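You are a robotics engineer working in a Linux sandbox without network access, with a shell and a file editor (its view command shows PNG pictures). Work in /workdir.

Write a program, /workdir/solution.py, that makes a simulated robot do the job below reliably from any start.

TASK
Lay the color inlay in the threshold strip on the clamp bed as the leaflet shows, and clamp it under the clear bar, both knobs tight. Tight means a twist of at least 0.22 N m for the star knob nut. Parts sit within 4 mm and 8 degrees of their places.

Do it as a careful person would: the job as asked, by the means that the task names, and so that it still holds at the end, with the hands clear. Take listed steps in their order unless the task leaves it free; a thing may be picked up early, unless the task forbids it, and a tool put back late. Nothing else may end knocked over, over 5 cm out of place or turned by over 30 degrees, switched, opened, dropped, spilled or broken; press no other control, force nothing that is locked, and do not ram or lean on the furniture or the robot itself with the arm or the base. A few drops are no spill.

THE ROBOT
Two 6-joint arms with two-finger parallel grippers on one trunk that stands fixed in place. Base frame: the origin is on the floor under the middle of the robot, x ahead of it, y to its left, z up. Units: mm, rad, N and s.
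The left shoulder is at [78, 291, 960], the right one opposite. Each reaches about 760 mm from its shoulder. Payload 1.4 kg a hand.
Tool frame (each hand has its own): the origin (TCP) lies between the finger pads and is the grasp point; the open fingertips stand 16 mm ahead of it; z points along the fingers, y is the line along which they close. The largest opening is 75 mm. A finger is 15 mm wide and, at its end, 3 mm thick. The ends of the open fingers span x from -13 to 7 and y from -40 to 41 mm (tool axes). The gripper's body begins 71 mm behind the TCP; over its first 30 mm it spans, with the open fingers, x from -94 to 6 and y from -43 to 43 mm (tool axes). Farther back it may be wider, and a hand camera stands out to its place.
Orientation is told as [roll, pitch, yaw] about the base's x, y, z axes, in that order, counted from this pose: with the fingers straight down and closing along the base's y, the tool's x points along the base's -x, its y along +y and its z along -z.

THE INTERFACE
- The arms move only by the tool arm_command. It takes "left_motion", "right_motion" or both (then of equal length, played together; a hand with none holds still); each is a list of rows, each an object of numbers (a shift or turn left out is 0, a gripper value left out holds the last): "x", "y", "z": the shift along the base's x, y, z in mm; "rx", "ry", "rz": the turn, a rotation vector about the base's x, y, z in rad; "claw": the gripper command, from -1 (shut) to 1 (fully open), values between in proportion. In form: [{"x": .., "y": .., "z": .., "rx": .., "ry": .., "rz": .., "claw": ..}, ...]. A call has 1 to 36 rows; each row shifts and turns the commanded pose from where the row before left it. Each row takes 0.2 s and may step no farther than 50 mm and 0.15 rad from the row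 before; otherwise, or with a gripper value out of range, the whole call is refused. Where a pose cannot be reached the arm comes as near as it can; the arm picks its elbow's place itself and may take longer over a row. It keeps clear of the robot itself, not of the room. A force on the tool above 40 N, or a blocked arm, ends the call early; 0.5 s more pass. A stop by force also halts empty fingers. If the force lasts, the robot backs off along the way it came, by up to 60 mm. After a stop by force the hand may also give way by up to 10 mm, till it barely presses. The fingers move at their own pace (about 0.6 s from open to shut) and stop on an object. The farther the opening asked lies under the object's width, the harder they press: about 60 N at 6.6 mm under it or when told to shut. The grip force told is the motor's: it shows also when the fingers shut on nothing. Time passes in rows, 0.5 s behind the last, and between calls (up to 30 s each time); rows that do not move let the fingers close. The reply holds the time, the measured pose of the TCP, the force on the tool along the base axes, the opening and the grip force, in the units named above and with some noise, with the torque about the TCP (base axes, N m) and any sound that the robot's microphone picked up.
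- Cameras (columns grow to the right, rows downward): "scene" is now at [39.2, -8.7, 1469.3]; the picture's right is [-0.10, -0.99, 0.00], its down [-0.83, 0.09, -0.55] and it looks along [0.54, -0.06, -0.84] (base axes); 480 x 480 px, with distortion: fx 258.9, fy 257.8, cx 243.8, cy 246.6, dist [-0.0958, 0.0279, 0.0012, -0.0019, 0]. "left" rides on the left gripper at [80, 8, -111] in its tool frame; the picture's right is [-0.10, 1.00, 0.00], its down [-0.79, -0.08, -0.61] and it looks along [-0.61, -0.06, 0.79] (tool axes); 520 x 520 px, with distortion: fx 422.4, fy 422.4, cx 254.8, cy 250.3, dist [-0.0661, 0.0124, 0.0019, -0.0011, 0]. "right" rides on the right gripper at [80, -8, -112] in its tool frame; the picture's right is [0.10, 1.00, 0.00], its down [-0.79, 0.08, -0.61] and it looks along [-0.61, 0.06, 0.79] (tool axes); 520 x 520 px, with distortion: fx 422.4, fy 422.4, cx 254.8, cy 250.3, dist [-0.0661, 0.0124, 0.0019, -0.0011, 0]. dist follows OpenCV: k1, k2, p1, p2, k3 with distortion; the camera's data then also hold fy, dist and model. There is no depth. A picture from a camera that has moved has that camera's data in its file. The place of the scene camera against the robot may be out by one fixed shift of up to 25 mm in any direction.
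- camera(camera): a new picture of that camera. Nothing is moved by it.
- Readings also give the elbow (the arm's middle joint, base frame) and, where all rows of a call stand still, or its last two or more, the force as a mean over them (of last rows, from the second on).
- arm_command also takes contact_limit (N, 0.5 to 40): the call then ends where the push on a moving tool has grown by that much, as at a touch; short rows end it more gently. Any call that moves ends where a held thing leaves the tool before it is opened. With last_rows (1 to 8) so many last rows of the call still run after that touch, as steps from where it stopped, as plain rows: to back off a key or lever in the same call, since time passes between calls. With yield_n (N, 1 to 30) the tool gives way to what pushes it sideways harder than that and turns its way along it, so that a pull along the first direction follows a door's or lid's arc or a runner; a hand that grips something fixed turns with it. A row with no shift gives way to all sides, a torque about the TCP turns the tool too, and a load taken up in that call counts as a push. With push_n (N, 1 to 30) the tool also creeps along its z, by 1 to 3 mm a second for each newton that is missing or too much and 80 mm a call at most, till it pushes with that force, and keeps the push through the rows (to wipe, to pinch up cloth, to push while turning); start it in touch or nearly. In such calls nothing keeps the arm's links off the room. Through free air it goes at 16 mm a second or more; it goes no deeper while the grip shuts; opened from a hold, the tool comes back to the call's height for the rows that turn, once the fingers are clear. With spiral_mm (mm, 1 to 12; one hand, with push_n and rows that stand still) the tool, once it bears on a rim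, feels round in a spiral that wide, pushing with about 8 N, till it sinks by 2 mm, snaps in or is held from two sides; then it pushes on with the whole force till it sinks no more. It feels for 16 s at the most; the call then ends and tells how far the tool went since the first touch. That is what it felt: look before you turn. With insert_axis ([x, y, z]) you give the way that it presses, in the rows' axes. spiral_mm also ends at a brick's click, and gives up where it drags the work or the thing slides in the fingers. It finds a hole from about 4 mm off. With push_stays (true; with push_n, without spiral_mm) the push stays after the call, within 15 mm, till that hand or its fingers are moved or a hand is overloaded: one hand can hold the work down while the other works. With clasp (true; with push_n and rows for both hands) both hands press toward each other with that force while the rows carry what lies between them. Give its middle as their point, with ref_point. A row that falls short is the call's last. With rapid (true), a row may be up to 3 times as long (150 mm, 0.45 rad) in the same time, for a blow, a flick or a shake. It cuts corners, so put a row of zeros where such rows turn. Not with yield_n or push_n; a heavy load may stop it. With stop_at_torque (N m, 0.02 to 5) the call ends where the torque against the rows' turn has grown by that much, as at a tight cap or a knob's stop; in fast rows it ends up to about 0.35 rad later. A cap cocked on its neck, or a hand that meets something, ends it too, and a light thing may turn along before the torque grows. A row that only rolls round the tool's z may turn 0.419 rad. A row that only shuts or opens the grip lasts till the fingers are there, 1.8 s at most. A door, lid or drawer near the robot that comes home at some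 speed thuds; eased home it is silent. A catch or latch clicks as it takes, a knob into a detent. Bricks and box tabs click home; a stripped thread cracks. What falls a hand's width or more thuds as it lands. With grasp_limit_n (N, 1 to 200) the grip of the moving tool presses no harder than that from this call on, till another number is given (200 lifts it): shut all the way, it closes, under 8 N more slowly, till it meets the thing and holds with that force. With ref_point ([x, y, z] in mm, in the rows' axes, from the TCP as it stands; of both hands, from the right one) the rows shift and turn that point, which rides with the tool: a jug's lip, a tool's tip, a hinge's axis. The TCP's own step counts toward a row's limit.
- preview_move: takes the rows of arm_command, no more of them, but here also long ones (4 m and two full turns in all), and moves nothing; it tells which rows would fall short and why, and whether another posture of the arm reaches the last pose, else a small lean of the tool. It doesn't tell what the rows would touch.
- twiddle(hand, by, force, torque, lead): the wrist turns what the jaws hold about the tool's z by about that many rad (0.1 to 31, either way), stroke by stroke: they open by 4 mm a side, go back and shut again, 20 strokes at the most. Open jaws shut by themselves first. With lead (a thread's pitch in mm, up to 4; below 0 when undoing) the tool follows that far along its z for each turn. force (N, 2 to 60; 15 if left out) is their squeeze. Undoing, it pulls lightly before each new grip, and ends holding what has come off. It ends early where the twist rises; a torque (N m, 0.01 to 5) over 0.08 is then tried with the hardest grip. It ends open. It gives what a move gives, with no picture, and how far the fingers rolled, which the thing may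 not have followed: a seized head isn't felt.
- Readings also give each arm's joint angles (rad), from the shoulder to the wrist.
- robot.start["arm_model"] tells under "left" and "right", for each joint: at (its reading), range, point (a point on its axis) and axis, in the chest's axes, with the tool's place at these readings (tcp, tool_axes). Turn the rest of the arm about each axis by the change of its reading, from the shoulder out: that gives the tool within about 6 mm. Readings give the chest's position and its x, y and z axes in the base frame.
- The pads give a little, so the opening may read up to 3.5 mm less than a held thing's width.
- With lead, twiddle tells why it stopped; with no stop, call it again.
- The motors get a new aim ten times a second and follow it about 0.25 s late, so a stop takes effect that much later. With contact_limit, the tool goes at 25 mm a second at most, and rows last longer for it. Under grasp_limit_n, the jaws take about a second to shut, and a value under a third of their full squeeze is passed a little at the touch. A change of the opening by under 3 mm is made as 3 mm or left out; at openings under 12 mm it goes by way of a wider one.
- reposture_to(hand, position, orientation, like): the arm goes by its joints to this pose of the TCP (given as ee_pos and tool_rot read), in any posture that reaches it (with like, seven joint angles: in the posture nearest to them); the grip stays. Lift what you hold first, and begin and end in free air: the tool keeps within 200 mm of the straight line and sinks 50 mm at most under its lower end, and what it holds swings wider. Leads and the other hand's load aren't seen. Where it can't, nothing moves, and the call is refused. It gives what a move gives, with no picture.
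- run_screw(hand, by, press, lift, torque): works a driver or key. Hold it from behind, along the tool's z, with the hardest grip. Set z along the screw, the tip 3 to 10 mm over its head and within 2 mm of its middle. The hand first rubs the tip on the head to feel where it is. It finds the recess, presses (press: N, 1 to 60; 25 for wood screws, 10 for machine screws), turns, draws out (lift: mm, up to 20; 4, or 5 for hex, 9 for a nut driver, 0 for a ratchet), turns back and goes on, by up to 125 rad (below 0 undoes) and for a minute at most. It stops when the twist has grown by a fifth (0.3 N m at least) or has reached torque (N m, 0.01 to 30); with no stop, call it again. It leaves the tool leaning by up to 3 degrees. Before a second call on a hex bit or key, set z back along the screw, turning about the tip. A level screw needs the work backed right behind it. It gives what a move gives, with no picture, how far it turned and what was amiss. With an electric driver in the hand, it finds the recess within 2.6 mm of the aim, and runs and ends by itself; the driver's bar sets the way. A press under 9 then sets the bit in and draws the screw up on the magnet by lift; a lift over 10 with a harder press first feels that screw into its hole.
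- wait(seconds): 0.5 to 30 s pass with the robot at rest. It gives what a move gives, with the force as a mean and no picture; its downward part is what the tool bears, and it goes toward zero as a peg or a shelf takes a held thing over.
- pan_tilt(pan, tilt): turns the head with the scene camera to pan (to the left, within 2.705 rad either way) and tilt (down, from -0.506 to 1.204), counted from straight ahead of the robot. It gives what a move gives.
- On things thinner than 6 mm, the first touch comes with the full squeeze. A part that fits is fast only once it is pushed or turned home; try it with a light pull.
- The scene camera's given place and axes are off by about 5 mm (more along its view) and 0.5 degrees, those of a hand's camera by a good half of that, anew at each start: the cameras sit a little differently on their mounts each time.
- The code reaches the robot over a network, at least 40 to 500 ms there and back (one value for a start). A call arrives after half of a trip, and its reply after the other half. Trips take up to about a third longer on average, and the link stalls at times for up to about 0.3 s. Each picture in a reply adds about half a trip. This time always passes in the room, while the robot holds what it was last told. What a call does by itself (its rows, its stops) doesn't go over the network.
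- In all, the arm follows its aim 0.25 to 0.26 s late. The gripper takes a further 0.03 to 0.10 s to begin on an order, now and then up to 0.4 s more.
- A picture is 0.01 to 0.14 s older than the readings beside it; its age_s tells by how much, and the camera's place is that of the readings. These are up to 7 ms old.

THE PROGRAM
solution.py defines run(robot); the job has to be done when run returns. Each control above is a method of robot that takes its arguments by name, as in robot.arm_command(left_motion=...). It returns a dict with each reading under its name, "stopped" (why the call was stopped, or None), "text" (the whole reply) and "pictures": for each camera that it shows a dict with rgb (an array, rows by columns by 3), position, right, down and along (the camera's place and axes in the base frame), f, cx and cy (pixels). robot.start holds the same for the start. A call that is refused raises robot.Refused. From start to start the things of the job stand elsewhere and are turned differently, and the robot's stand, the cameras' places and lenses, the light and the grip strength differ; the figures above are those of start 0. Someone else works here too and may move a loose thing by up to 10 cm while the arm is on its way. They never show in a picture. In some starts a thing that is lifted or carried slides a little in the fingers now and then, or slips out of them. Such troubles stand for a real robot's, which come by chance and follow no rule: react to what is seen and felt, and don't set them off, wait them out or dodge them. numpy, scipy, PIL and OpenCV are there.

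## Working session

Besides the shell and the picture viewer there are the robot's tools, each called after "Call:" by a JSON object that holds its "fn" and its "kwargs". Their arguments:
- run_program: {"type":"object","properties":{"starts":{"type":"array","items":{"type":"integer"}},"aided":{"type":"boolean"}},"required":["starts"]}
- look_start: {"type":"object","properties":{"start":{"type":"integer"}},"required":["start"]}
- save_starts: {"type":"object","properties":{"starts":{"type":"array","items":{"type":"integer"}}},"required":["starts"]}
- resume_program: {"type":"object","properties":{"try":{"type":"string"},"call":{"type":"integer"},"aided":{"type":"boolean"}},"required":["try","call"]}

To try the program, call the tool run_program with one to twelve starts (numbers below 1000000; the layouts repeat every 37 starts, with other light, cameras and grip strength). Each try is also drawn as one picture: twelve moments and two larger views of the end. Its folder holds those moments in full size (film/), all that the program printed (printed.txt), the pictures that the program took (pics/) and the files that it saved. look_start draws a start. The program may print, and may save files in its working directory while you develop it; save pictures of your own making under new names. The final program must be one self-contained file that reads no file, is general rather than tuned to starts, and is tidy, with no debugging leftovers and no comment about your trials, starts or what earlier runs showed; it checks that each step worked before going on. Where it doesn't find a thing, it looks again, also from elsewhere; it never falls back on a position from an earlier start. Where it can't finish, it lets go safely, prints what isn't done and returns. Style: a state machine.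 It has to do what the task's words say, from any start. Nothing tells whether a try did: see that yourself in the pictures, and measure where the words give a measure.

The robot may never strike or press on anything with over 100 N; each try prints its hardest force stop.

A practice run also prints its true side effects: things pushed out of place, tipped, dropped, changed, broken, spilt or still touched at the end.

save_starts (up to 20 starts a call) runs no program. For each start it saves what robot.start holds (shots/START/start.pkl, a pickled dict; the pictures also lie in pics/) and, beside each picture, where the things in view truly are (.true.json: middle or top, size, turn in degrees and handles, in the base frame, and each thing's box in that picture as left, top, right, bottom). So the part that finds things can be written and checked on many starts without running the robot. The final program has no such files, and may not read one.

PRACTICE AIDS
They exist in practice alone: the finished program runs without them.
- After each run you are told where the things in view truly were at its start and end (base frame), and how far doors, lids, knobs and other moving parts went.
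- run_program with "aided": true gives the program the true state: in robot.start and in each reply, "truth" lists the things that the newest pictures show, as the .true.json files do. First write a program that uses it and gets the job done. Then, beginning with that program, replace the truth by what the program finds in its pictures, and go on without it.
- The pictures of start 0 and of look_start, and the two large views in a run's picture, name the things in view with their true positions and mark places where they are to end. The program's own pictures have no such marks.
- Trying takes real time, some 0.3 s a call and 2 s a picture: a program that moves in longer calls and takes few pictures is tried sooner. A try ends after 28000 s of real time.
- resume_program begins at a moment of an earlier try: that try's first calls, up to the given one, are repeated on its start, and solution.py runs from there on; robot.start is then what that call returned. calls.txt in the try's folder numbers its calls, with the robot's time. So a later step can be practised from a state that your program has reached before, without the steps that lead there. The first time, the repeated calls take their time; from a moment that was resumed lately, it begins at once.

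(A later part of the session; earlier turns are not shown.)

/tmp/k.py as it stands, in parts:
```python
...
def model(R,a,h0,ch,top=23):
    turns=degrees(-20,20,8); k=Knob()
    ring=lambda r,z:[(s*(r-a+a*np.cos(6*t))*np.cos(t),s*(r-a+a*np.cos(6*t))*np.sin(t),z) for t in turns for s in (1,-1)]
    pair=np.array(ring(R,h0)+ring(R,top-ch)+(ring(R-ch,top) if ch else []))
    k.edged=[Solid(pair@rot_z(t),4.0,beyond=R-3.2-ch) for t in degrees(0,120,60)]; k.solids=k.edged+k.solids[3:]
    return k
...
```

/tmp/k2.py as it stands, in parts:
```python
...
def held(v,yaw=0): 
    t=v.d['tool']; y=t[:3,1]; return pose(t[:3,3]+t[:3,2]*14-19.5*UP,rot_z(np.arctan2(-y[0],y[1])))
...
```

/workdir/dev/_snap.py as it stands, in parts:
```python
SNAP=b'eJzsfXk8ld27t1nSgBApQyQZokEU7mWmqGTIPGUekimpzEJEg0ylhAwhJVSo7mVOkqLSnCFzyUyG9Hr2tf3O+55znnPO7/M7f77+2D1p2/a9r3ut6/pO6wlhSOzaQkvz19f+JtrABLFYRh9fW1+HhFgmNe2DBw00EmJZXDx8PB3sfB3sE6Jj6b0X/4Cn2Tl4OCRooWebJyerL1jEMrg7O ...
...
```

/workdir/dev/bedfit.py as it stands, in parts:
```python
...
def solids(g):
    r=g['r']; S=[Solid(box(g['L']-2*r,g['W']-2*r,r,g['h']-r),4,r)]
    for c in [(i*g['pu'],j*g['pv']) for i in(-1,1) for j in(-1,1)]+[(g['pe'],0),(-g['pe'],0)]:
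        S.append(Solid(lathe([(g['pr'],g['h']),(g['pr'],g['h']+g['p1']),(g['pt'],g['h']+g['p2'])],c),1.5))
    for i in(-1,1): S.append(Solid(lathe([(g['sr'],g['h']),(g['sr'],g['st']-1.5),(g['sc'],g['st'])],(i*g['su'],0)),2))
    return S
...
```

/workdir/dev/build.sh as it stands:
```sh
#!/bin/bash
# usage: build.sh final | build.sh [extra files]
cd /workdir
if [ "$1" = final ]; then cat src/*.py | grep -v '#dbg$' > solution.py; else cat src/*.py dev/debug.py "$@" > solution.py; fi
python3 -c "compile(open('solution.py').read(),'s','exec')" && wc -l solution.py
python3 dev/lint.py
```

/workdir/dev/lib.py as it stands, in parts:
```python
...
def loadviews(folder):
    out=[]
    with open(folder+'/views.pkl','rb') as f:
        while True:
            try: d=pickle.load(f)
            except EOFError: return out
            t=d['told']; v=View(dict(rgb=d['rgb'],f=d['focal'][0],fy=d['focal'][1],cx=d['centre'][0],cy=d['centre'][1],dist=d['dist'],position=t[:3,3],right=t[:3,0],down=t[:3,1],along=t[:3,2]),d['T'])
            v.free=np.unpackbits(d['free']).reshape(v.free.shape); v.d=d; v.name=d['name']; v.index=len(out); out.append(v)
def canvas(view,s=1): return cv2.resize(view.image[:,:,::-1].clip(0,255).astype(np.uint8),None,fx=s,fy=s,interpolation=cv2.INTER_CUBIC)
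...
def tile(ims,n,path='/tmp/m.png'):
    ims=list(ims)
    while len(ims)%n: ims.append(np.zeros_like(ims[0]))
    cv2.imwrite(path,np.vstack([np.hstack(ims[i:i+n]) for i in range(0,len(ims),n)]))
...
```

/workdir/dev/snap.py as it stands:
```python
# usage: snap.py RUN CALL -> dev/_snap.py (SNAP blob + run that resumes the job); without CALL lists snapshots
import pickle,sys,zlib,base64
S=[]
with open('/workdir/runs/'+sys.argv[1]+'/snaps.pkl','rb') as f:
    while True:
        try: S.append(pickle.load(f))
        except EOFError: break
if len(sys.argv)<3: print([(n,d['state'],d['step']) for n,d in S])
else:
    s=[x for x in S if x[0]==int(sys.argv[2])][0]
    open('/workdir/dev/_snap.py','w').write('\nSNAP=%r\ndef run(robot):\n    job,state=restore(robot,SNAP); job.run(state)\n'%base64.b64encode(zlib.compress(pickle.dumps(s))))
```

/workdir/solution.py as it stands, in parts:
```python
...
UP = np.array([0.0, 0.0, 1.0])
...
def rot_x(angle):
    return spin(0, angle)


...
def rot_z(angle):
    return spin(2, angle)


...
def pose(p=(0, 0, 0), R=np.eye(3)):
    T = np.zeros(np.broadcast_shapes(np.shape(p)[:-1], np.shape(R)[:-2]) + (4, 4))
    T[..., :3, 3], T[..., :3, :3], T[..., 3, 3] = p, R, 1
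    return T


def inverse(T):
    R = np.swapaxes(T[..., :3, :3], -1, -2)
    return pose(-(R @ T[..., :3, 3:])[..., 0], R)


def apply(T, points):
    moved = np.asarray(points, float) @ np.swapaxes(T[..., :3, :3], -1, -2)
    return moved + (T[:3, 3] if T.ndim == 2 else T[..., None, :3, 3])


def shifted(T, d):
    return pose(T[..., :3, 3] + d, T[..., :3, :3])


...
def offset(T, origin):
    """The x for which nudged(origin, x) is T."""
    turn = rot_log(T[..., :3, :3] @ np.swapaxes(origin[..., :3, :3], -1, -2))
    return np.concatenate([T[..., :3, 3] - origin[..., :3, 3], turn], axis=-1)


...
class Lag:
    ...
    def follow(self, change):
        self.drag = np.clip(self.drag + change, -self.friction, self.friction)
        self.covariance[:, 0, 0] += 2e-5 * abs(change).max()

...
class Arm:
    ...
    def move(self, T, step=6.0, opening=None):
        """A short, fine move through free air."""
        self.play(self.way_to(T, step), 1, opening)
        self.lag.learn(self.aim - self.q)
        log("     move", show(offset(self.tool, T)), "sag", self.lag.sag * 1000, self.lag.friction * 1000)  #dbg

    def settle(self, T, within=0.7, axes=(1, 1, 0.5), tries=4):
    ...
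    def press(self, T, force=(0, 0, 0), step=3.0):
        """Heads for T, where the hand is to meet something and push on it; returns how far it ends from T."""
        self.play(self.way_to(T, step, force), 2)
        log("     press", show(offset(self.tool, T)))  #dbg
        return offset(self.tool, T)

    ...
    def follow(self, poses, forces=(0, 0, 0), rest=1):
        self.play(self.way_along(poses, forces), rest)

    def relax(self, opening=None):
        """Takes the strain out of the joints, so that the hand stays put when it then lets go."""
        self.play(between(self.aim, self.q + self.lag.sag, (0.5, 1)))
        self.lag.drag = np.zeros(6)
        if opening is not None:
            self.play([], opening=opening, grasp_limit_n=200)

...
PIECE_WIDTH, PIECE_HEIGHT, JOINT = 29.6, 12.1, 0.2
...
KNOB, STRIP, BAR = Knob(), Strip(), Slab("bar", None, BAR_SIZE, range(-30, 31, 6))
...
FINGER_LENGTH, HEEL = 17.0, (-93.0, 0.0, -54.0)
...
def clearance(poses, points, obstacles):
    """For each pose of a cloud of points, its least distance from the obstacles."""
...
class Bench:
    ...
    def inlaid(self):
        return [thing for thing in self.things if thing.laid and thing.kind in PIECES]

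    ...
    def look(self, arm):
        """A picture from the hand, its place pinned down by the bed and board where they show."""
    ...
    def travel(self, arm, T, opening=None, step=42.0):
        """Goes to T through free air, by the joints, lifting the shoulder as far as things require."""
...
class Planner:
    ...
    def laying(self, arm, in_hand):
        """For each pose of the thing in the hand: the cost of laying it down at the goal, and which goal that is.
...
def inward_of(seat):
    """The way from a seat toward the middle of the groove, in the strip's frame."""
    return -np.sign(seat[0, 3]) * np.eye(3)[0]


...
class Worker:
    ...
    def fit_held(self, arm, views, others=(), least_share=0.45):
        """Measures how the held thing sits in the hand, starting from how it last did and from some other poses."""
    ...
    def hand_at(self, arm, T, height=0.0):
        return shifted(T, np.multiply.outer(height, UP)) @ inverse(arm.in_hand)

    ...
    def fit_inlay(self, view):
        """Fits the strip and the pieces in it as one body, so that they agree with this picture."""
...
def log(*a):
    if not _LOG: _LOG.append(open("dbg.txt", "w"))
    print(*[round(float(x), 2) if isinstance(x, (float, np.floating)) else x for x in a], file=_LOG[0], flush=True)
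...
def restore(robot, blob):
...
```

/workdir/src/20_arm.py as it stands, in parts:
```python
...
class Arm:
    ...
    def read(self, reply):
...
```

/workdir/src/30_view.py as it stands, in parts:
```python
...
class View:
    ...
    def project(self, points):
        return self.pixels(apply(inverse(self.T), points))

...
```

```bash
cd /workdir && grep -v '^     move' runs/037_start14/dbg.txt | awk '/STATE LAY \(.bar/{f=1} f' | grep -v '^look\|^     press\|^  ends' | cut -c1-150 | head -90
```

```text
STATE LAY ('bar', 0) call 492 t=1038 cpu=71 rss=849
  held 0.93 162 moved [ 2.3  0.1 -1.2  0.   1.4  0.1] opening 33.2
  held 1.0 177 moved [ 0.1 -0.   0.5  0.  -1.  -0.1] opening 33.2
  over [-0.1 -0.1 23.7  0.8 -0.1  0. ]
  held 0.98 178 moved [-0.5  0.   0.1  0.  -0.3 -0. ] opening 33.2
STATE CHECK ('bar', 0) call 509 t=1065 cpu=73 rss=849
  bar 0.87 305 [-0.9 -0.5  3.4 -0.7 -0.5  3.5]
SETBACK the bar does not lie in its place
STATE RECOVER ('bar', 0) call 515 t=1081 cpu=74 rss=849
STATE CHOOSE ('bar', 0) call 517 t=1084 cpu=74 rss=849
STATE FIND ('bar', 0) call 517 t=1084 cpu=74 rss=849
STATE TAKE ('bar', 0) call 517 t=1084 cpu=74 rss=849
plan bar right 0.26 y90 l-12 r0 [-0.9 -3.6 68.2] 46.0
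  way 0 0.0 0 0.0 [-0.9 -0.5  0. ] 0.0
  propped 0.98 159 [ 0.1 -2.6 44.7] 3.74
plan bar right 0.27 y90 l-12 r-4 [-1.4 -5.7 68.3] 46.0
  at grip [ 1.2  1.2  2.   0.2 -0.5  0.3]
  closed 33.1 [-0.2  0.8  1.2  0.1 -0.1  0.3]
  held 1.0 102 moved [ 0.3 -0.1  1.   0.1 -0.1 -0. ] opening 33.1
  laying cost 0.17
STATE LAY ('bar', 0) call 530 t=1112 cpu=78 rss=849
  held 0.98 176 moved [-0.8  0.2 -1.1 -0.   1.5  0. ] opening 33.1
  held 0.99 179 moved [ 1.2 -0.2  1.4  0.  -1.  -0.1] opening 33.1
  over [ 0.3 -0.4 22.2  0.7  0.1  0. ]
  held 0.99 184 moved [ 0.2  0.  -0.1  0.  -0.4 -0. ] opening 33.1
STATE CHECK ('bar', 0) call 550 t=1142 cpu=80 rss=849
  bar 0.79 284 [-0.6 -0.6  1.  -0.9 -0.6  4.5]
SETBACK the bar does not lie in its place
STATE RECOVER ('bar', 0) call 556 t=1157 cpu=81 rss=849
STATE CHOOSE ('bar', 0) call 558 t=1160 cpu=81 rss=849
STATE FIND ('bar', 0) call 558 t=1160 cpu=81 rss=849
STATE TAKE ('bar', 0) call 558 t=1160 cpu=81 rss=849
plan bar right 0.5 y90 l-12 r0 [ -0.9 -23.7  67.3] 46.0
  way 0 0.0 0 0.0 [-0.8 -0.6  0. ] 0.0
  propped 0.97 173 [-0.5  2.3 40.7] 0.04
plan bar right 0.53 y90 l-12 r0 [ -0.5 -20.8  64.4] 46.0
  at grip [-0.8 -0.3 -0.   0.   0.1 -0. ]
  closed 33.2 [ 0.1 -0.3  0.2 -0.  -0.1 -0. ]
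  held 0.94 90 moved [-0.3 -0.3 -1.   0.  -0.1  0.2] opening 33.2
  laying cost 0.04
STATE LAY ('bar', 0) call 572 t=1190 cpu=86 rss=849
  held 0.99 160 moved [ 3.5 -0.   0.2 -0.   0.  -0.1] opening 33.2
  held 0.99 164 moved [ 0.   0.  -1.1  0.   0.   0.1] opening 33.2
  over [ 1.8  0.6 28.7  0.4 -0.4  0. ]
  held 1.0 168 moved [-0.8  0.1  0.4 -0.1  0.  -0.1] opening 33.2
STATE CHECK ('bar', 0) call 592 t=1221 cpu=88 rss=849
  bar 0.8 285 [-1.  -1.2  1.1 -0.7 -1.2  3.8]
SETBACK the bar does not lie in its place
STATE RECOVER ('bar', 0) call 598 t=1236 cpu=89 rss=849
STATE CHOOSE ('bar', 0) call 600 t=1239 cpu=89 rss=849
STATE FIND ('bar', 0) call 600 t=1239 cpu=89 rss=849
STATE TAKE ('bar', 0) call 600 t=1239 cpu=89 rss=849
plan bar right 0.94 y90 l-6 r0 [ -0.9 -43.2  66.5] 46.0
  way 0 0.0 0 0.0 [-0.9 -1.3  0. ] 0.0
  propped 0.99 158 [ 0.   3.9 40.3] 3.28
plan bar right 1.0 y90 l-6 r-3 [ -1.4 -38.   63.6] 46.0
  at grip [ 0.3  0.   0.2 -0.1  0.   0.3]
  closed 33.4 [ 0.2  0.1  0.1 -0.1 -0.1  0.3]
  held 1.0 78 moved [-0.2 -0.4 -1.1  0.   0.1 -0. ] opening 33.4
  laying cost 0.01
STATE LAY ('bar', 0) call 611 t=1265 cpu=93 rss=849
  held 0.94 110 moved [37.6 -0.2 -6.  -0.   1.1 -0.3] opening 33.4
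  held 0.93 139 moved [ 0.6  0.4  1.9  0.  -0.5  0.3] opening 33.4
  over [-0.8 -2.6 22.3  0.4 -0.  -0.6]
  held 0.81 119 moved [-0.4 -0.6 -2.2 -0.  -0.8 -0.4] opening 33.2
  held 0.83 118 moved [-0.   1.  -0.8 -0.  -0.2  0.5] opening 33.2
  over [-2.6 -0.5 22.6  0.1  0.4 -0.4]
  held 0.7 97 moved [-0.  -1.1  0.1 -0.  -0.9 -0.5] opening 33.2
  held 0.88 119 moved [-0.1  1.3 -1.9  0.  -0.3  0.5] opening 33.2
  over [-2.  -0.6 26.2  0.5  0.3 -0.2]
  held 0.72 101 moved [ 0.2 -0.2  1.5  0.  -0.2  0.1] opening 33.2
  held 0.86 116 moved [-0.8  0.6 -4.6 -0.   0.5  0.1] opening 33.2
  over [-0.7  0.5 26.9 -0.8  0.4 -0.2]
  held 0.89 118 moved [ 0.1 -0.2  0.6  0.  -0.1  0. ] opening 33.2
  over [-2.1  1.5 24.6  0.3  0.1  0.2]
  held 0.67 94 moved [ 0.3 -1.2  1.6 -0.1 -0.1 -0.3] opening 33.2
  over [ 4.9 -0.8 24.1 -0.1  0.   0.3]
  held 0.89 119 moved [-0.   1.1  0.1  0.  -0.5  0.2] opening 33.2
  over [-2.6  0.6 24.1  0.5  0.  -0. ]
  held 0.73 99 moved [ 0.  -1.9  0.6 -0.  -0.8 -0.6] opening 33.2
SETBACK the bar does not go down in its place
STATE RECOVER ('bar', 0) call 683 t=1372 cpu=98 rss=849
stage 1.26 y90 l-3 r0 [-123.2  -48.    18.8] 0.0
   TEXT ['right hand out of reach, approached as far as the arm can: row 3 (row 3: the arm would meet the other arm; short by 31.0 mm and 0.017 rad)']
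SETBACK a move was cut short
STATE RECOVER ('bar', 0) call 687 t=1381 cpu=98 rss=849
   TEXT ['right hand out of reach, approached as far as the arm can: row 9 (row 9: the arm would meet the other arm; short by 3.0 mm and 0.0 rad)']
SETBACK a move was cut short
STATE RECOVER ('bar', 0) call 690 t=1385 cpu=98 rss=849
STATE CHOOSE ('bar', 0) call 699 t=1402 cpu=98 rss=849
```

```bash
cd /workdir && for s in 4 7 10 12 13; do echo == $s; grep -v '^     move' runs/037_start$s/dbg.txt | awk '/STATE FIND \(.bar/{f=1} /STATE LAY \(.bar/{f=0} f' | grep '^tow\|^clasp\|towed\|SETBACK\|^plan\|^slab\|^stage' | cut -c1-150 | head -24; done; cat dev/barmc.py
```

```text
== 4
clasp inf
tow 2.83 left y-120 l0 r25 [207.6 211.8  17.2] y-120 l0 r20 [180.  211.1  27. ]
  towed [ -4.2   5.3 -10.9   0.2   1.    0.3]
slab bar 1.87 1.44 [144. 141.]
clasp inf
tow 1.91 left y-120 l0 r20 [181.3 219.4  15.9] y-120 l0 r10 [148.7 218.   27.7]
  towed [-5.9  1.6 -8.8  0.2  1.4  0.1]
slab bar 0.44 1.44 [ -3. 168.]
slab bar 0.44 1.44 [ -3. 168.]
slab bar 0.96 0.04 [ 90. 471.]
clasp inf
tow 4.6 left y-90 l0 r20 [209.8 451.   15. ] y-90 l0 r15 [176.6 451.   15.4]
SETBACK the bar is not where it was
slab bar 0.43 1.48 [-39. 393.]
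slab bar 0.47 2.66 [-42. 165.]
slab bar 0.45 2.66 [-87. 189.]
slab bar 0.52 2.27 [135.   0.]
slab bar 0.5 0.0 [216. 477.]
slab bar 0.62 0.61 [-189.  -24.]
slab bar 0.62 0.61 [-189.  -24.]
slab bar 0.56 2.4 [  90. -228.]
slab bar 0.64 3.1 [213. 471.]
slab bar 0.95 0.0 [213. 474.]
clasp inf
== 7
clasp inf
tow 9.1 right y-90 l0 r55 [ 195.5 -137.1   10.4] y-90 l0 r40 [ 152.6 -137.1   24. ]
  towed [ -4.1  -5.4 -11.5  -0.5   1.5  -0.7]
slab bar 1.36 1.44 [165. -66.]
clasp 5.19 [-124.8    0.     7.8] 28.12 ['y0 l0 r-60', 'y180 l0 r42']
tow 12.93 right y-90 l0 r65 [184.2 -25.7  10.7] y-90 l0 r45 [129.  -25.7  23. ]
  towed [ -3.   -5.2 -13.2  -0.8   1.2  -0.4]
slab bar 1.58 1.53 [153. -66.]
clasp 4.39 [-124.4    0.     6.6] 24.01 ['y0 l0 r-53', 'y180 l0 r40']
tow 2.41 right y-90 l0 r35 [ 142.5 -248.9    8. ] y-90 l0 r40 [ 146.1 -172.     7.1]
SETBACK the bar is not where it was
slab bar 1.57 1.53 [153. -66.]
clasp 4.4 [-124.4    0.     6.6] 24.01 ['y0 l0 r-53', 'y180 l0 r40']
tow 2.39 right y-90 l0 r35 [ 142.5 -248.9    8. ] y-90 l0 r40 [ 146.1 -172.1    7.1]
SETBACK the bar is not where it was
slab bar 1.57 1.53 [153. -66.]
clasp 4.38 [-124.4    0.     6.6] 24.01 ['y0 l0 r-53', 'y180 l0 r40']
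tow 2.39 right y-90 l0 r35 [ 142.6 -248.8    8. ] y-90 l0 r40 [ 146.1 -172.     7.1]
SETBACK the bar is not where it was
slab bar 1.54 1.53 [153. -66.]
clasp 4.4 [-124.4    0.     6.6] 24.01 ['y0 l0 r-53', 'y180 l0 r40']
tow 2.38 right y-90 l0 r35 [ 142.5 -248.9    8. ] y-90 l0 r40 [ 146.1 -172.1    7.1]
SETBACK the bar is not where it was
slab bar 1.57 1.53 [153. -66.]
== 10
clasp inf
tow 13.97 left y-120 l0 r40 [146.1 143.   21.5] y-120 l0 r40 [131.5 143.   24. ]
  towed [ 3.5  3.5 -0.3 -0.1 -0.4  0.2]
slab bar 1.42 1.88 [159.  18.]
clasp inf
tow 13.25 left y-120 l0 r40 [137.6 145.   22.5] y-120 l0 r35 [122.2 144.4  24.9]
  towed [ 3.9  1.8 -0.4 -0.2 -1.   0.3]
slab bar 1.43 2.01 [162.  21.]
clasp inf
tow 12.67 left y-120 l0 r35 [124.2 142.8  25.2] y-120 l0 r30 [104.6 142.2  25.7]
  towed [ 1.2  1.5 -1.1 -0.1 -0.1  0.2]
slab bar 1.49 2.09 [153.  21.]
clasp inf
tow 14.43 left y-120 l0 r50 [146.6  79.5  20.1] y-120 l0 r45 [127.5  79.   23. ]
  towed [ 5.9  8.  -0.1 -0.1 -1.1  1. ]
slab bar 1.48 2.09 [150.  18.]
clasp inf
tow 14.27 left y-120 l0 r45 [144.5  77.4  20.9] y-120 l0 r40 [125.5  76.8  24. ]
  towed [ 5.8  7.9 -0.1  0.1 -0.8  1. ]
slab bar 1.49 2.05 [147.  18.]
clasp inf
tow 13.46 left y-120 l0 r45 [141.6  75.1  21. ] y-120 l0 r35 [100.6  74.   24.9]
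  towed [ 5.8  7.6  1.4  0.8 -1.4  1. ]
slab bar 1.34 1.96 [132.   6.]
== 12
clasp inf
tow 7.72 right y-90 l0 r45 [ 172.9 -134.6   16. ] y-90 l0 r40 [ 154.  -134.6   24. ]
  towed [-1.1 -1.6 -8.1 -0.3  0.4  0. ]
slab bar 1.29 1.4 [ 132. -165.]
clasp inf
tow 6.32 right y-90 l0 r40 [ 153.7 -130.    24.2] y-90 l0 r35 [ 133.1 -130.    24.9]
  towed [ 0.6 -2.4 -1.7 -0.3 -0.  -0.5]
slab bar 1.38 1.48 [ 117. -165.]
clasp inf
tow 5.6 right y-90 l0 r35 [ 139.5 -128.6   25.1] y-90 l0 r30 [ 121.7 -128.6   25.7]
  towed [ 2.  -2.  -3.9 -0.1 -0.7 -0.6]
slab bar 1.41 1.53 [ 105. -165.]
clasp inf
tow -3.6 right y-105 l0 r25 [  91.1 -346.6   21.4] y-105 l0 r25 [  96.3 -199.7   21.5]
  towed [  2.8 -11.3   5.1  -1.5  -0.7  -1.5]
slab bar 1.15 1.53 [114. -39.]
clasp 2.77 [-123.2    0.     3.2] 12.0 ['y0 l0 r-42', 'y180 l0 r30']
slab bar 1.1 1.57 [-126.    0.]
plan bar right 1.33 y-90 l30 r0 [-127.7   -3.3   23.6] 46.0
plan bar right 1.37 y-90 l30 r0 [-127.9   -3.3   23.8] 46.0
== 13
clasp 5.29 [-125.5   45.    10. ] 36.04 ['y0 l0 r-20', 'y180 l0 r18']
plan bar right 1.2 y-100 l30 r0 [130.5   8.   24.1] 49.85
plan bar right 1.22 y-100 l30 r0 [130.5   7.9  23.9] 49.85
plan bar right 0.02 y89 l0 r0 [-122.3 -180.5   22.8] 46.0
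plan bar right 0.03 y89 l0 r0 [-122.2 -180.5   22.9] 46.0
exec(open('/workdir/dev/fake.py').read())
INL=True
def prep(s):
    b=fake_bench(s); b.all_of(STRIP)[0].T=STRIP_PLACE; b.all_of(STRIP)[0].laid=True
    for k in PIECES:
        for t,seat in zip(b.all_of(k),k.seats): t.T=STRIP_PLACE@seat; t.laid=True
    return b
def rest(x,y,yaw):
    T,_=lyings(BAR,np.array([x,y,0.]),[0],[np.radians(yaw)],degrees(3,30,1)); return T[unrest(BAR,T).argmin()]
def report(tag,b):
    bar=b.all_of(BAR)[0]; t0=time.time(); pl=Planner(b,bar,BAR_PLACE); p=pl.pick(); t1=time.time(); c=Clasp(b,pl)
    s='-'
    if p:
        ih=inverse(p.T)@p.swung
        s='%.1f %s %s sw%d sh%d lay%.1f'%(p.cost,p.arm.name[0],desc(p.T),np.degrees(wrap(heading(p.swung)-heading(bar.T))),inverse(ih)[0,3],pl.laying(p.arm,ih[None])[0][0])
    print(tag,np.rint(bar.middle[:2]),round(np.degrees(heading(bar.T))%180),'|',s,'| clasp %.1f'%c.cost,*([c.landing[:2,3],round(np.degrees(tilt(c.landing))),[describe(h) for h in c.holds]] if c.cost<99 else []),'t %.1f %.1f'%(t1-t0,time.time()-t1),flush=True)
    if min(p.cost if p else 99,c.cost)>EASY:
        t=Tow(b,bar,min(p.cost if p else 99,c.cost)>16); print(tag,'    tow %.1f'%t.cost,*([t.arm.name[0],describe(t.first),t.first[:3,3],describe(t.last),t.last[:3,3]] if t.cost<99 else []),flush=True)
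    return p,c
if __name__=='__main__' and len(sys.argv)<2:
    for s in range(20):
        b=prep(s)
        if b.all_of(BAR)[0].T is not None: report((s,BEDS[s]),b)
```

```bash
cd /workdir && timeout 550 python3 dev/barmc.py | cut -c1-190; grep -h '^clasp\|^tow' runs/03[0-7]*/dbg.txt | grep -v 'inf' | awk '/^clasp/{print $2}' | sort -n | uniq | tr '\n' ' '
```

```text
(0, (567, -70)) [154. -32.] 106 | - | clasp inf t 1.9 0.8
(0, (567, -70))     tow 9.5 r y-90 l0 r55 [ 190.2 -100.9   10.4] y-90 l0 r45 [ 164.8 -100.9   23. ]
(1, (517, -20)) [130. -34.] 96 | 8.8 r y66 l-54 r0 sw-29 sh-8 lay3.4 | clasp 1.9 [-146.2    0. ] 12 ['y0 l0 r-28', 'y180 l0 r30'] t 3.5 0.4
(2, (517, 30)) [193. -78.] 90 | - | clasp 2.6 [-147.4    0. ] 24 ['y0 l0 r-40', 'y180 l0 r40'] t 1.9 1.1
(3, (517, -20)) [100.   0.] 90 | 6.4 r y-96 l24 r10 sw-5 sh22 lay0.5 | clasp 1.0 [-146.2    0. ] 12 ['y0 l0 r-22', 'y180 l0 r20'] t 3.4 0.5
(4, (417, -70)) [161. 141.] 72 | 5.7 l y72 l0 r-13 sw0 sh18 layinf | clasp inf t 3.9 0.4
(4, (417, -70))     tow 2.3 l y-120 l0 r20 [208.5 211.   16.8] y-120 l0 r15 [181.  210.3  27.4]
(5, (517, 80)) [100.   0.] 90 | 3.9 l y96 l24 r-10 sw5 sh-2 lay0.2 | clasp 1.8 [-122.  -45.] 0 ['y0 l0 r-20', 'y180 l0 r25'] t 2.4 1.0
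(6, (567, 30)) [118. -34.] 85 | 15.4 r y61 l-54 r0 sw-23 sh68 lay3.7 | clasp 1.9 [-123.2    0. ] 12 ['y0 l0 r-40', 'y180 l0 r33'] t 2.4 0.4
(7, (567, -20)) [162. -65.] 103 | - | clasp 10.1 [-125.2  -45. ] 33 ['y0 l0 r-63', 'y180 l0 r63'] t 2.1 1.0
(7, (567, -20))     tow 10.2 r y-90 l0 r60 [ 193.7 -136.4    8.6] y-90 l0 r45 [ 152.7 -136.4   23. ]
(8, (467, -20)) [ 168. -116.] 89 | - | clasp 2.9 [-124.4    0. ] 24 ['y0 l0 r-35', 'y180 l0 r22'] t 2.1 1.0
(9, (567, -20)) [ 136. -160.] 76 | 16.2 r y46 l-54 r2 sw-30 sh8 lay3.9 | clasp inf t 3.1 0.5
(9, (567, -20))     tow 7.9 r y-90 l0 r45 [ 162.  -128.2   14.8] y-90 l0 r40 [ 143.1 -128.2   24. ]
(10, (567, -20)) [159.  14.] 105 | - | clasp inf t 2.2 1.1
(10, (567, -20))     tow 14.7 l y-120 l0 r45 [146.3 143.4  19.7] y-120 l0 r40 [131.5 142.9  24. ]
(11, (517, 80)) [ 96. 109.] 85 | 2.8 l y109 l24 r0 sw24 sh22 lay0.2 | clasp inf t 2.4 1.1
(12, (567, -70)) [ 143. -162.] 70 | 17.6 r y-116 l36 r12 sw-7 sh-79 lay0.8 | clasp inf t 2.9 0.4
(12, (567, -70))     tow 8.0 r y-90 l0 r45 [ 172.2 -134.3   16. ] y-90 l0 r40 [ 153.3 -134.3   24. ]
(13, (467, -120)) [130.  10.] 86 | 1.6 r y-100 l30 r0 sw-5 sh2 lay0.3 | clasp inf t 2.4 1.1
(14, (467, -20)) [145.  -2.] 85 | 8.4 r y67 l-48 r7 sw-18 sh-28 lay2.9 | clasp 1.7 [-124.9    0. ] 29 ['y0 l0 r-40', 'y180 l0 r33'] t 3.1 0.5
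(15, (517, 30)) [100.   0.] 90 | 5.5 l y96 l24 r-10 sw5 sh-62 lay0.2 | clasp 1.2 [-146.2    0. ] 12 ['y0 l0 r-20', 'y180 l0 r22'] t 3.1 0.4
(16, (567, -70)) [100.   0.] 90 | 13.6 r y60 l-54 r0 sw-29 sh88 lay3.7 | clasp 2.1 [-124.4    0. ] 24 ['y0 l0 r-35', 'y180 l0 r30'] t 2.6 0.4
(17, (517, 30)) [100.   0.] 90 | 5.5 l y96 l24 r-10 sw5 sh-62 lay0.2 | clasp 1.1 [-146.2    0. ] 12 ['y0 l0 r-20', 'y180 l0 r22'] t 3.1 0.4
(18, (467, 80)) [167.  -2.] 106 | 5.6 l y100 l36 r-3 sw-5 sh-59 lay0.4 | clasp 3.5 [-126.1  -45. ] 43 ['y0 l0 r-25', 'y180 l0 r48'] t 3.1 0.4
(18, (467, 80))     tow 5.0 l y-120 l0 r40 [196.8 -27.   14.8] y-120 l0 r30 [158.6 -28.2  25.7]
(19, (517, -70)) [128. -17.] 89 | 7.8 r y65 l-48 r0 sw-23 sh-27 lay2.8 | clasp 2.2 [-146.2   45. ] 12 ['y0 l0 r-33', 'y180 l0 r25'] t 3.2 0.4
1.06 1.3 1.64 1.7 1.93 1.95 2.04 2.31 2.32 2.36 2.77 2.95 3.13 3.24 3.48 3.6 3.64 4.09 4.38 4.39 4.4 5.19 5.29 10.68 
```

```bash
cd /workdir && grep -H 'SETBACK' runs/03[2-7]*/dbg.txt | sed 's/runs.//; s/.dbg.txt:SETBACK//' | cut -c1-110 | sort | uniq -c | awk '{c=$1; r=$2; $1=""; $2=""; k=$0; gsub(/row [0-9]+/,"row",k); a[k]=a[k] " " r "x" c} END{for(k in a) print k ":" a[k]}' | cut -c1-260
```

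```text
  the bar is not where it was: 037_start14x1 037_start4x2 037_start7x6
  the knob is not where it was: 037_start12x9
  a move was stopped in row (right hand): the held thing left the tool; the commanded pose is now t: 037_start0x1 037_start0x1
  the grip on the pink piece missed: 036_start9x5 037_start2x1
  the black piece does not lie in its place: 036_start9x1
  a move was stopped in row (left hand): the held thing left the tool; the commanded pose is now t: 036_start4x1 037_start0x1
  the blue piece does not sit in the hand as it should: 033_start11x2
  the brown piece does not sit in the hand as it should: 033_start1x1
  the black piece does not sit in the hand as it should: 037_start6x1
  the brown piece does not lie in its place: 036_start6x1
  the grip on the black piece missed: 036_start16x1 036_start9x2 037_start0x1
  something is in the way of the right hand: 036_start7x1
  the right arm does not reach there: 033_start11x3 037_start8x1 037_start9x11
  the blue piece does not lie in its place: 033_start11x1
  the grip on the brown piece missed: 033_start1x1 036_start6x1
  no grip on the bar is in reach: 037_start0x7 037_start14x2
  the pink piece does not lie in its place: 036_start9x1
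  the bar does not go down in its place: 037_start13x1 037_start14x1
  the bar does not lie in its place: 037_start0x1 037_start14x3
  the brown piece is not where it was: 036_start6x7
  no hand reaches round the knob: 036_start16x9
  the black piece is not where it was: 033_start11x1 036_start9x2 037_start4x1
  a move was stopped in row (right hand): the held thing left the tool; the commanded pose is now: 033_start1x1 036_start17x1
  the blue piece is not where it was: 037_start6x1
  a bar cannot be found: 037_start4x7
  the grip on the blue piece missed: 033_start11x1 037_start6x1
  no grip on the brown piece is in reach: 033_start1x5
  a move was cut short: 037_start14x2
  the knob is not on its stud: 037_start12x1
  the pink piece is not where it was: 036_start9x3 037_start2x1 037_start4x1
  the left arm does not reach there: 037_start10x2 037_start16x11 037_start8x3
  no grip will do for laying the brown piece: 036_start17x4
  a move was stopped in row (right hand): the force on the tool passed its limit at 41 N (the readi: 033_start1x1
  the green piece does not lie in its place: 037_start10x1
  a move was stopped in row (left hand): the held thing left the tool; the commanded pose is now th: 037_start6x1
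  the grip on the bar missed: 034_start11x1
  a blue piece cannot be found: 033_start11x2
```

```bash
cd /workdir && grep -v '^     move' runs/037_start14/dbg.txt | awk '/STATE LAY \(.blue piece., 1/{f=1} /STATE FIND \(.bar/{f=0} f' | cut -c1-130 | head -70; cat dev/sheet.py
```

```text
STATE LAY ('blue piece', 1) call 411 t=836 cpu=52 rss=849
  gap 2.5 1.0 1.49 [-82.1   0.4  94.6]
look 85 right (1.0, 118) at [ -0.6 -12.3  70.8] moved [ 0.3 -0.7  0.4  0.   0.  -0. ]
  inlay 0.76 212 [-0.5 -0.9  0.1 -0.  -0.  -0.1]
  held 0.95 37 moved [-0.1  0.2  0.1  0.1  0.1 -0.6] opening 29.3
     press [-1.3  0.1  1.  -0.1  0.4  0.1]
     press [-0.5  0.2  0.8  0.1  0.3  0.1]
     press [-1.   0.7  2.3 -0.4 -0.4  0.4]
     press [ 0.8  0.3  3.  -0.1 -0.1 -0.1]
look 86 right (1.0, 89) at [ -0.  -10.7  56.7] moved [-0.1  0.2  0.3  0.1  0.   0. ]
  inlay 0.74 200 [-0.4  0.1  0.2  0.   0.  -0.1]
  set 2.87 [-2.9  0.4  3.4]
STATE CHECK ('blue piece', 1) call 427 t=871 cpu=53 rss=849
look 87 right (0.99, 225) at [  1.8 -10.1  95.7] moved [ 0.5 -0.8 -0.1 -0.1  0.  -0. ]
  inlay 0.8 315 [-0.5 -0.3  0.1 -0.   0.  -0. ]
  lies 0.56 20 riding 0.9 35 False slide 5.04
look 88 right (0.99, 144) at [ -0.2 -17.2 100.6] moved [-0.1 -0.2 -0.2 -0.   0.   0. ]
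  inlay 0.9 573 [-0.6 -0.1  0.1 -0.  -0.1 -0. ]
  lies 0.74 31 riding 1.0 42 True slide 3.75
look 89 right (0.96, 120) at [-9.1  8.7 97.4] moved [ 1.   0.4 -0.4  0.   0.   0. ]
  inlay 0.89 317 [-0.6 -0.1 -0.2 -0.1  0.   0.1]
  lies 0.91 31 riding 1.0 34 False slide 3.62
STATE CHOOSE ('blue piece', 1) call 432 t=882 cpu=56 rss=849
STATE SPREAD ('blue piece', 1) call 432 t=882 cpu=56 rss=849
plan blue piece right 0.57 y90 l-12 r0 [-0.6  8.9 52.6] 41.6
look 90 right (0.99, 228) at [-4.   7.7 93.6] moved [-0.2 -0.2  0.2 -0.   0.   0.1]
plan blue piece right 0.6 y90 l-12 r0 [-0.6  8.9 52.6] 41.6
     press [-0.  -0.2  1.5  0.  -0.1  0.2]
     press [ 0.6  0.4  0.8  0.1 -0.2  0. ]
     press [-0.6 -0.7 -1.7 -0.1  0.   0.1]
  at grip [-0.6 -0.7 -2.7 -0.1  0.   0.1]
  closed 29.6 [-0.5 -0.4 -2.8  0.1 -0.   0. ]
     press [ 0.1  0.7  1.2 -0.  -0.1 -0.1]
     press [ 0.5 -1.   1.9  0.1 -0.2 -0.1]
STATE INSPECT ('blue piece', 1) call 449 t=910 cpu=57 rss=849
look 91 left (0.95, 258) at [-18.5  57.9 138.1] moved [ 0.1 -0.3 -0.   0.   0.  -0.1]
  inlay 0.93 575 [-0.7 -0.5  0.1 -0.  -0.1  0. ]
  lies 1.0 39 riding 0.87 40 False slide 0.63
  lies 1.0 41 riding 0.8 39 False slide 0.34
  lies 1.0 38 riding 0.94 32 False slide -0.18
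  lies 0.95 38 riding 0.82 37 False slide -0.19
  lies 0.98 41 riding 0.82 40 False slide -0.83
look 92 right (0.96, 266) at [ -5.5 -68.4 140.5] moved [-0.1 -0.1  0.2 -0.   0.   0. ]
  inlay 0.94 551 [-0.7 -0.4  0.1 -0.  -0.   0. ]
  lies 1.0 37 riding 0.92 46 False slide 0.35
  lies 1.0 38 riding 0.82 40 False slide 0.12
  lies 0.97 37 riding 0.91 41 False slide -0.26
  lies 1.0 34 riding 0.91 31 False slide 0.11
  lies 0.76 26 riding 1.0 37 False slide 2.42
STATE CHOOSE None call 455 t=933 cpu=62 rss=849
exec(open('/workdir/dev/lib.py').read())
V=loadviews(sys.argv[1]); idx=eval(sys.argv[2]) if len(sys.argv)>2 else range(len(V)); ims=[]
for i in idx:
    v=V[i]; im=canvas(v)
    if v.name!='scene':
        if len(sys.argv)<4:
            for s in [BED,BOARD,*STUDS]: draw(im,v,s,np.eye(4))
        im=im[:380][::-1,::-1].copy()
    else: im=cv2.copyMakeBorder(im[50:430],0,0,20,20,0)
    cv2.putText(im,f'{i} {v.name}',(5,370),0,.6,(255,0,0),2); ims.append(im)
tile(ims,3)
```

```bash
cd /workdir && cat > /tmp/crop.py <<'EOF'
exec(open('/workdir/dev/lib.py').read())
V=loadviews(sys.argv[1]); pt=np.array(eval(sys.argv[3]),float); ims=[]
for i in eval(sys.argv[2]):
    v=V[i]; u,w=v.project(pt); sc=v.focal[0]/np.linalg.norm(v.T[:3,3]-pt); h=float(sys.argv[4])*sc if len(sys.argv)>4 else 40*sc
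    M=np.array([[200/h,0,200-u*200/h],[0,200/h,200-w*200/h]])
    im=cv2.warpAffine(canvas(v),M,(400,400),flags=cv2.INTER_CUBIC)[::-1,::-1].copy()
    cv2.putText(im,f'{i} {v.name}',(5,390),0,.6,(255,0,0),2); ims.append(im)
tile(ims,3)
EOF
cp /tmp/crop.py dev/crop.py; python3 dev/crop.py runs/037_start14 "[86,87,88,89,90,92]" "(0,-10,38)"
```

```text
(no output)
```

View /tmp/m.png

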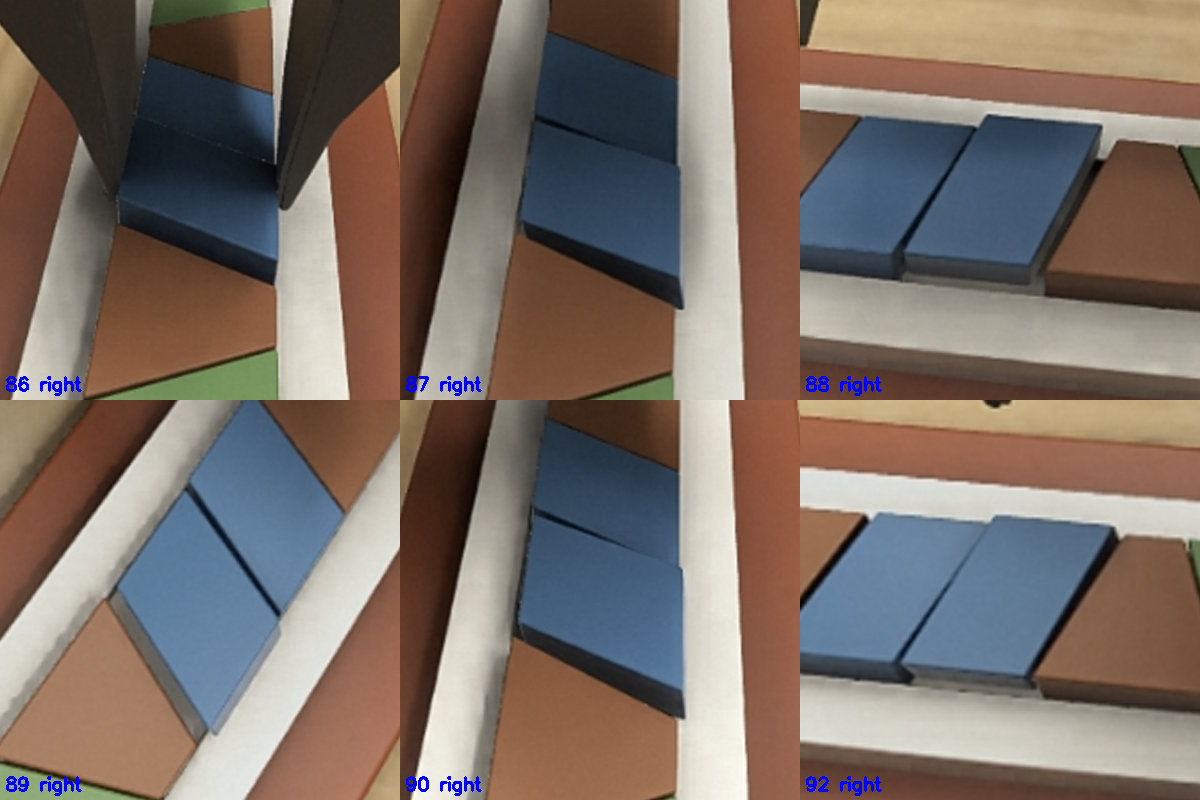

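```bash
cd /workdir && python3 dev/snap.py 037_start14 411 && cat > dev/x_seat.py <<'EOF'

def true_of(bench, arm, colour, near):
    r=bench.robot.camera(camera=arm.name)
    T=[t for t in r.get("truth",[]) if t["name"].startswith(colour)]
    t=min(T,key=lambda t:np.linalg.norm(np.array(t["centre"])[:2]-near[:2]))
    s=[t for t in r.get("truth",[]) if t["name"].startswith("grooved")]
    return t["centre"],t["yaw"],t["tilt"],s and s[0]["centre"]

def trials(job, variants):
    self=job.worker; arm=job.arm
    goal=job.planner.laying(arm, arm.in_hand[None])[1][0]
    bench, piece, kind = self.bench, arm.held, arm.held.kind
    seat = inverse(self.strip.T) @ goal
    inward, slides = inward_of(seat), np.arange(-2, 12, 0.25)
    ends = [(solid, self.strip.T) for solid in STRIP.solids[3:]]
    ends += [(laid.kind.solids[0], self.strip.T @ shifted(laid.seat, laid.gap * inward_of(laid.seat))) for laid in bench.inlaid()]
    room = clearance(self.strip.T @ shifted(seat, np.outer(slides, inward)), kind.rim, ends)
    gap, home, snug = slides[np.minimum(room, 4).argmax()], slides[(room > 0).argmax()], room.max() < 4
    near_side, heel = -np.sign(goal[0, 1]), apply(inverse(arm.in_hand), HEEL)
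    outward, to_wall = -self.strip.T[:3, :3] @ inward, near_side * goal[:3, 1]
    swivel = -1 / heel[0] if heel[2] < PIECE_HEIGHT + 6 else 0.0
    near=apply(inverse(arm.model.base),goal[:3,3])
    def hand(height, aside, slide, tip=math.radians(4.5)):
        across = -near_side * aside
        T = pose((kind.slant * across, across, height), rot_z(swivel * across) @ rot_x(-near_side * tip))
        return self.hand_at(arm, self.strip.T @ shifted(seat, slide * inward) @ T)
    def P(tag,T,F):
        e=arm.press(T,F)
        if VERB[0]: log("R   ",tag,e[:3],true_of(bench,arm,kind.colour,near))
        return e
    bench.travel(arm, hand(40, 2.5, gap))
    for n,v in enumerate(variants):
        VERB[0]=n<3
        arm.move(hand(18, 2.5, gap))
        view = bench.look(arm); self.fit_inlay(view); self.fit_held(arm, [view])
        arm.settle(hand(16, 2.5, gap), 0.8 if snug else 1.5)
        if not snug: arm.settle(hand(7, 2.5, gap), 1.0)
        E=[P("first",hand(1, 2.5, gap), -1.0 * UP)]
        if E[0][2]>5: log("R",v,"blocked",E[0][:3]); continue
        E.append(P("wall",hand(1.2, -0.5, gap), 1.6 * to_wall - 0.7 * UP))
        if v=="A":
            E.append(P("level",hand(0, -0.5, gap, 0), 0.8 * to_wall - 1.8 * UP))
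            E.append(P("out",hand(0, 0, gap if snug else home, 0), 1.6 * outward * (not snug) - 0.7 * UP))
        if v=="B":
            E.append(P("half",hand(0.4, -0.5, gap, math.radians(1)), 2.0 * to_wall - 1.0 * UP))
            E.append(P("level",hand(0, -0.5, gap, 0), 0.8 * to_wall - 2.2 * UP))
            E.append(P("out",hand(0, 0, gap if snug else home, 0), 1.6 * outward * (not snug) - 1.3 * UP))
        if v=="C":
            k=np.linspace(0,1,16); w=np.sin(3*math.tau*k)*np.sin(math.pi*k)**.5
            poses=np.array([hand(1.2*(1-s),-0.5,gap,math.radians(4.5)*(1-s)) for s in np.minimum(1.4*k,1)])
            F=np.outer(np.interp(k,(0,.7,1),(1.8,2.0,.8)),to_wall)-np.outer(np.interp(k,(0,.6,1),(.8,1.2,2.2)),UP)+np.outer(0.5*w,outward)
            arm.follow(poses,F,2); E.append(offset(arm.tool,poses[-1]))
            E.append(P("out",hand(0, 0, gap if snug else home, 0), 1.6 * outward * (not snug) - 1.3 * UP))
        arm.relax()
        self.fit_inlay(bench.look(arm))
        off = apply(inverse(self.strip.T), piece.T[:3, 3]) - seat[:3, 3]
        log("R",v,*[e[:3] for e in E],"set",off,true_of(bench,arm,kind.colour,near))
VERB=[False]
def run(robot):
    job,state=restore(robot,SNAP)
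    trials(job,"ABCABCABCABCABC")
EOF
dev/build.sh dev/_snap.py dev/x_seat.py && tail -3 solution.py
```

```text
2773 solution.py
unknown attribute model __dict__ 2694
unknown attribute lag __dict__ 2694
unknown attribute model __dict__ 2685
unknown attribute lag __dict__ 2685
def run(robot):
    job,state=restore(robot,SNAP)
    trials(job,"ABCABCABCABCABC")
```

Call:
{"fn": "resume_program", "kwargs": {"try": "037_start14", "call": 411, "aided": true}}

```text
start 14: the program ran to its end; ended at 1138 s after 187 calls; force stops 0; side effects: il blue is still touched; picture: runs/038_start14/film.png
truly, at the start (base frame, mm): grooved threshold strip middle [295.0, 23.0, 758.0], turned -85.0 degrees; blue inlay piece middle [337.0, 210.0, 758.0], turned -80.0 degrees; blue inlay piece middle [417.0, -409.0, 758.0], turned 131.0 degrees; brown inlay piece middle [370.0, -333.0, 758.0], turned -25.0 degrees; brown inlay piece middle [502.0, -356.0, 758.0], turned 56.0 degrees; green inlay piece middle [348.0, -434.0, 746.0], turned 106.0 degrees; pink inlay piece middle [410.0, 224.0, 758.0], turned -143.0 degrees; pink inlay piece middle [352.0, 331.0, 758.0], turned -155.0 degrees; black inlay piece middle [401.0, 393.0, 752.0], turned 178.0 degrees; black inlay piece middle [585.0, -306.0, 758.0], turned -88.0 degrees; clear pressure bar middle [612.0, -22.0, 755.0], turned 85.0 degrees; star knob nut middle [524.0, 217.0, 763.0], turned 46.0 degrees; star knob nut middle [310.0, -303.0, 763.0], turned -98.0 degrees; inlay clamp bed middle [467.0, -20.0, 782.0], turned -90.0 degrees; inlay parts board middle [447.0, -20.0, 746.0], turned -90.0 degrees
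truly, at the end (base frame, mm): grooved threshold strip middle [466.0, -20.0, 778.0], turned -90.0 degrees; blue inlay piece middle [466.0, -6.0, 787.0], turned -92.0 degrees; blue inlay piece middle [466.0, -32.0, 788.0], turned -92.0 degrees; brown inlay piece middle [466.0, 18.0, 787.0], turned 90.0 degrees; brown inlay piece middle [466.0, -58.0, 787.0], turned -90.0 degrees; green inlay piece middle [467.0, -82.0, 787.0], turned -90.0 degrees; green inlay piece middle [466.0, 41.0, 787.0], turned 90.0 degrees; pink inlay piece middle [466.0, 65.0, 787.0], turned 90.0 degrees; pink inlay piece middle [466.0, -105.0, 787.0], turned 90.0 degrees; black inlay piece middle [466.0, 85.0, 787.0], turned 90.0 degrees; black inlay piece middle [466.0, -126.0, 787.0], turned -90.0 degrees; clear pressure bar middle [613.0, -22.0, 755.0], turned 85.0 degrees; star knob nut middle [524.0, 217.0, 763.0], turned 46.0 degrees; inlay clamp bed middle [467.0, -20.0, 782.0], turned -90.0 degrees; inlay parts board middle [447.0, -20.0, 746.0], turned -90.0 degrees; inlay leaflet middle [841.0, -128.0, 873.0], turned -94.0 degrees
```

```bash
cd /workdir && grep '^R\|SETBACK\|CRASH' runs/038_start14/dbg.txt | cut -c1-230
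```

```text
R    first [-1.8 -0.5  0.7] ([467.0, -7.0, 787.0], -91.0, 0, [466.0, -20.0, 778.0])
R    wall [-1.  -1.2  0.3] ([466.0, -7.0, 787.0], -92.0, 0, [466.0, -20.0, 778.0])
R    level [-1.1  0.6 -1. ] ([466.0, -7.0, 787.0], -92.0, 0, [466.0, -20.0, 778.0])
R    out [-0.2 -0.4 -0.6] ([466.0, -7.0, 787.0], -92.0, 0, [466.0, -20.0, 778.0])
R A [-1.8 -0.5  0.7] [-1.  -1.2  0.3] [-1.1  0.6 -1. ] [-0.2 -0.4 -0.6] set [-1.7 -0.4 -0.6] ([466.0, -7.0, 787.0], -92.0, 0, [466.0, -20.0, 778.0])
R    first [-2.3 -0.5 -0.6] ([466.0, -7.0, 787.0], -92.0, 0, [466.0, -20.0, 778.0])
R    wall [-0.9 -0.6 -0.6] ([466.0, -7.0, 787.0], -92.0, 0, [466.0, -20.0, 778.0])
R    half [-2.5 -0.  -0.8] ([466.0, -7.0, 787.0], -92.0, 0, [466.0, -20.0, 778.0])
R    level [-0.7 -1.1 -0.5] ([466.0, -7.0, 787.0], -92.0, 0, [466.0, -20.0, 778.0])
R    out [-0.3 -1.2 -0.6] ([466.0, -7.0, 787.0], -92.0, 0, [466.0, -20.0, 778.0])
R B [-2.3 -0.5 -0.6] [-0.9 -0.6 -0.6] [-2.5 -0.  -0.8] [-0.7 -1.1 -0.5] [-0.3 -1.2 -0.6] set [-1.1 -0.4 -0.2] ([466.0, -7.0, 787.0], -92.0, 0, [466.0, -20.0, 778.0])
R    first [-2.3 -1.   0.8] ([466.0, -7.0, 787.0], -92.0, 0, [466.0, -20.0, 778.0])
R    wall [-1.3 -1.1 -0.4] ([466.0, -7.0, 787.0], -92.0, 0, [466.0, -20.0, 778.0])
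R    out [-0.4 -0.9 -0.2] ([466.0, -7.0, 787.0], -92.0, 0, [466.0, -20.0, 778.0])
R C [-2.3 -1.   0.8] [-1.3 -1.1 -0.4] [-1.4  1.  -0.2] [-0.4 -0.9 -0.2] set [-1.6 -0.5  0.2] ([466.0, -7.0, 787.0], -92.0, 0, [466.0, -20.0, 778.0])
R A [-2.5 -0.9 -0.2] [-1.2 -0.5 -0.5] [-1.7  0.2 -0.1] [-0.4 -0.7  0.1] set [-1.3 -0.3  0.3] ([466.0, -7.0, 787.0], -92.0, 0, [466.0, -20.0, 778.0])
R B [-3.  -0.4 -0.1] [-1.2 -0.8 -0.1] [-2.8  0.7 -0.2] [-1.2 -0.5 -0.1] [-0.8 -0.7 -0.2] set [-1.5 -0.6  0.4] ([466.0, -7.0, 787.0], -92.0, 0, [466.0, -20.0, 778.0])
R C [-0.7  0.   1.4] [-1.3  0.7  0.6] [-1.   1.6 -0.1] [-0.4  0.9  0.3] set [-3.7 -0.3  1.3] ([466.0, -7.0, 787.0], -93.0, 0, [466.0, -20.0, 778.0])
R A [-1.  -0.7  1.4] [-1.3 -0.3  0.3] [-1.3  0.9 -0.3] [-0.  -0.1  0.2] set [-1.9 -0.4  0.2] ([466.0, -6.0, 787.0], -91.0, 0, [466.0, -20.0, 778.0])
R B [-0.8  0.5  1.3] [-1.2  0.5  0.7] [-2.7  1.6 -0. ] [-1.1  0.3 -0.2] [-0.4  0.4  0.6] set [-2.6 -0.3  0.8] ([466.0, -6.0, 787.0], -92.0, 0, [466.0, -20.0, 778.0])
R C [-1.1 -0.5  1.1] [-1.4 -0.3  0.9] [-1.4  1.3  0.3] [-0.6  0.2  0.2] set [-1.8 -0.3  0.4] ([466.0, -6.0, 787.0], -92.0, 0, [466.0, -20.0, 778.0])
R A [-1.7 -0.8  1.5] [-1.9 -0.5  1.2] [-2.   1.  -0.2] [-0.7 -0.2 -0. ] set [-1.7 -0.5  0.5] ([466.0, -6.0, 787.0], -92.0, 0, [466.0, -20.0, 778.0])
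R B [-1.3 -0.2  1.4] [-0.9  0.2  0.1] [-2.6  1.2  0.2] [-0.6  0.2  0.1] [-0.5 -0.2  0.3] set [-2.5 -0.4  1.5] ([466.0, -6.0, 787.0], -92.0, 0, [466.0, -20.0, 778.0])
R C [-1.6 -1.   1.3] [-1.4 -0.8  0. ] [-1.8  1.  -0.1] [-0.7 -0.2  0.2] set [-2.3 -0.5  0.4] ([466.0, -6.0, 787.0], -92.0, 0, [466.0, -20.0, 778.0])
R A [-1.2 -0.9  0.7] [-0.9 -0.5  0.2] [-1.7  1.  -0.2] [-0.8 -0.1 -0.1] set [-2.2 -0.5  1. ] ([466.0, -6.0, 787.0], -92.0, 0, [466.0, -20.0, 778.0])
R B [-1.3 -0.7  1.3] [-1.1 -0.7  0.1] [-3.   0.6 -0.2] [-1.2 -0.5  0. ] [-0.9 -0.6 -0.3] set [-1.7 -0.7  0.6] ([466.0, -6.0, 787.0], -92.0, 0, [466.0, -20.0, 778.0])
R C [-0.4 -0.4  1. ] [-1.  -0.8 -0.7] [-1.6  0.2 -0.3] [-1.  -0.1 -0.4] set [-2.5 -0.4  1.2] ([466.0, -6.0, 787.0], -92.0, 0, [466.0, -20.0, 778.0])
```

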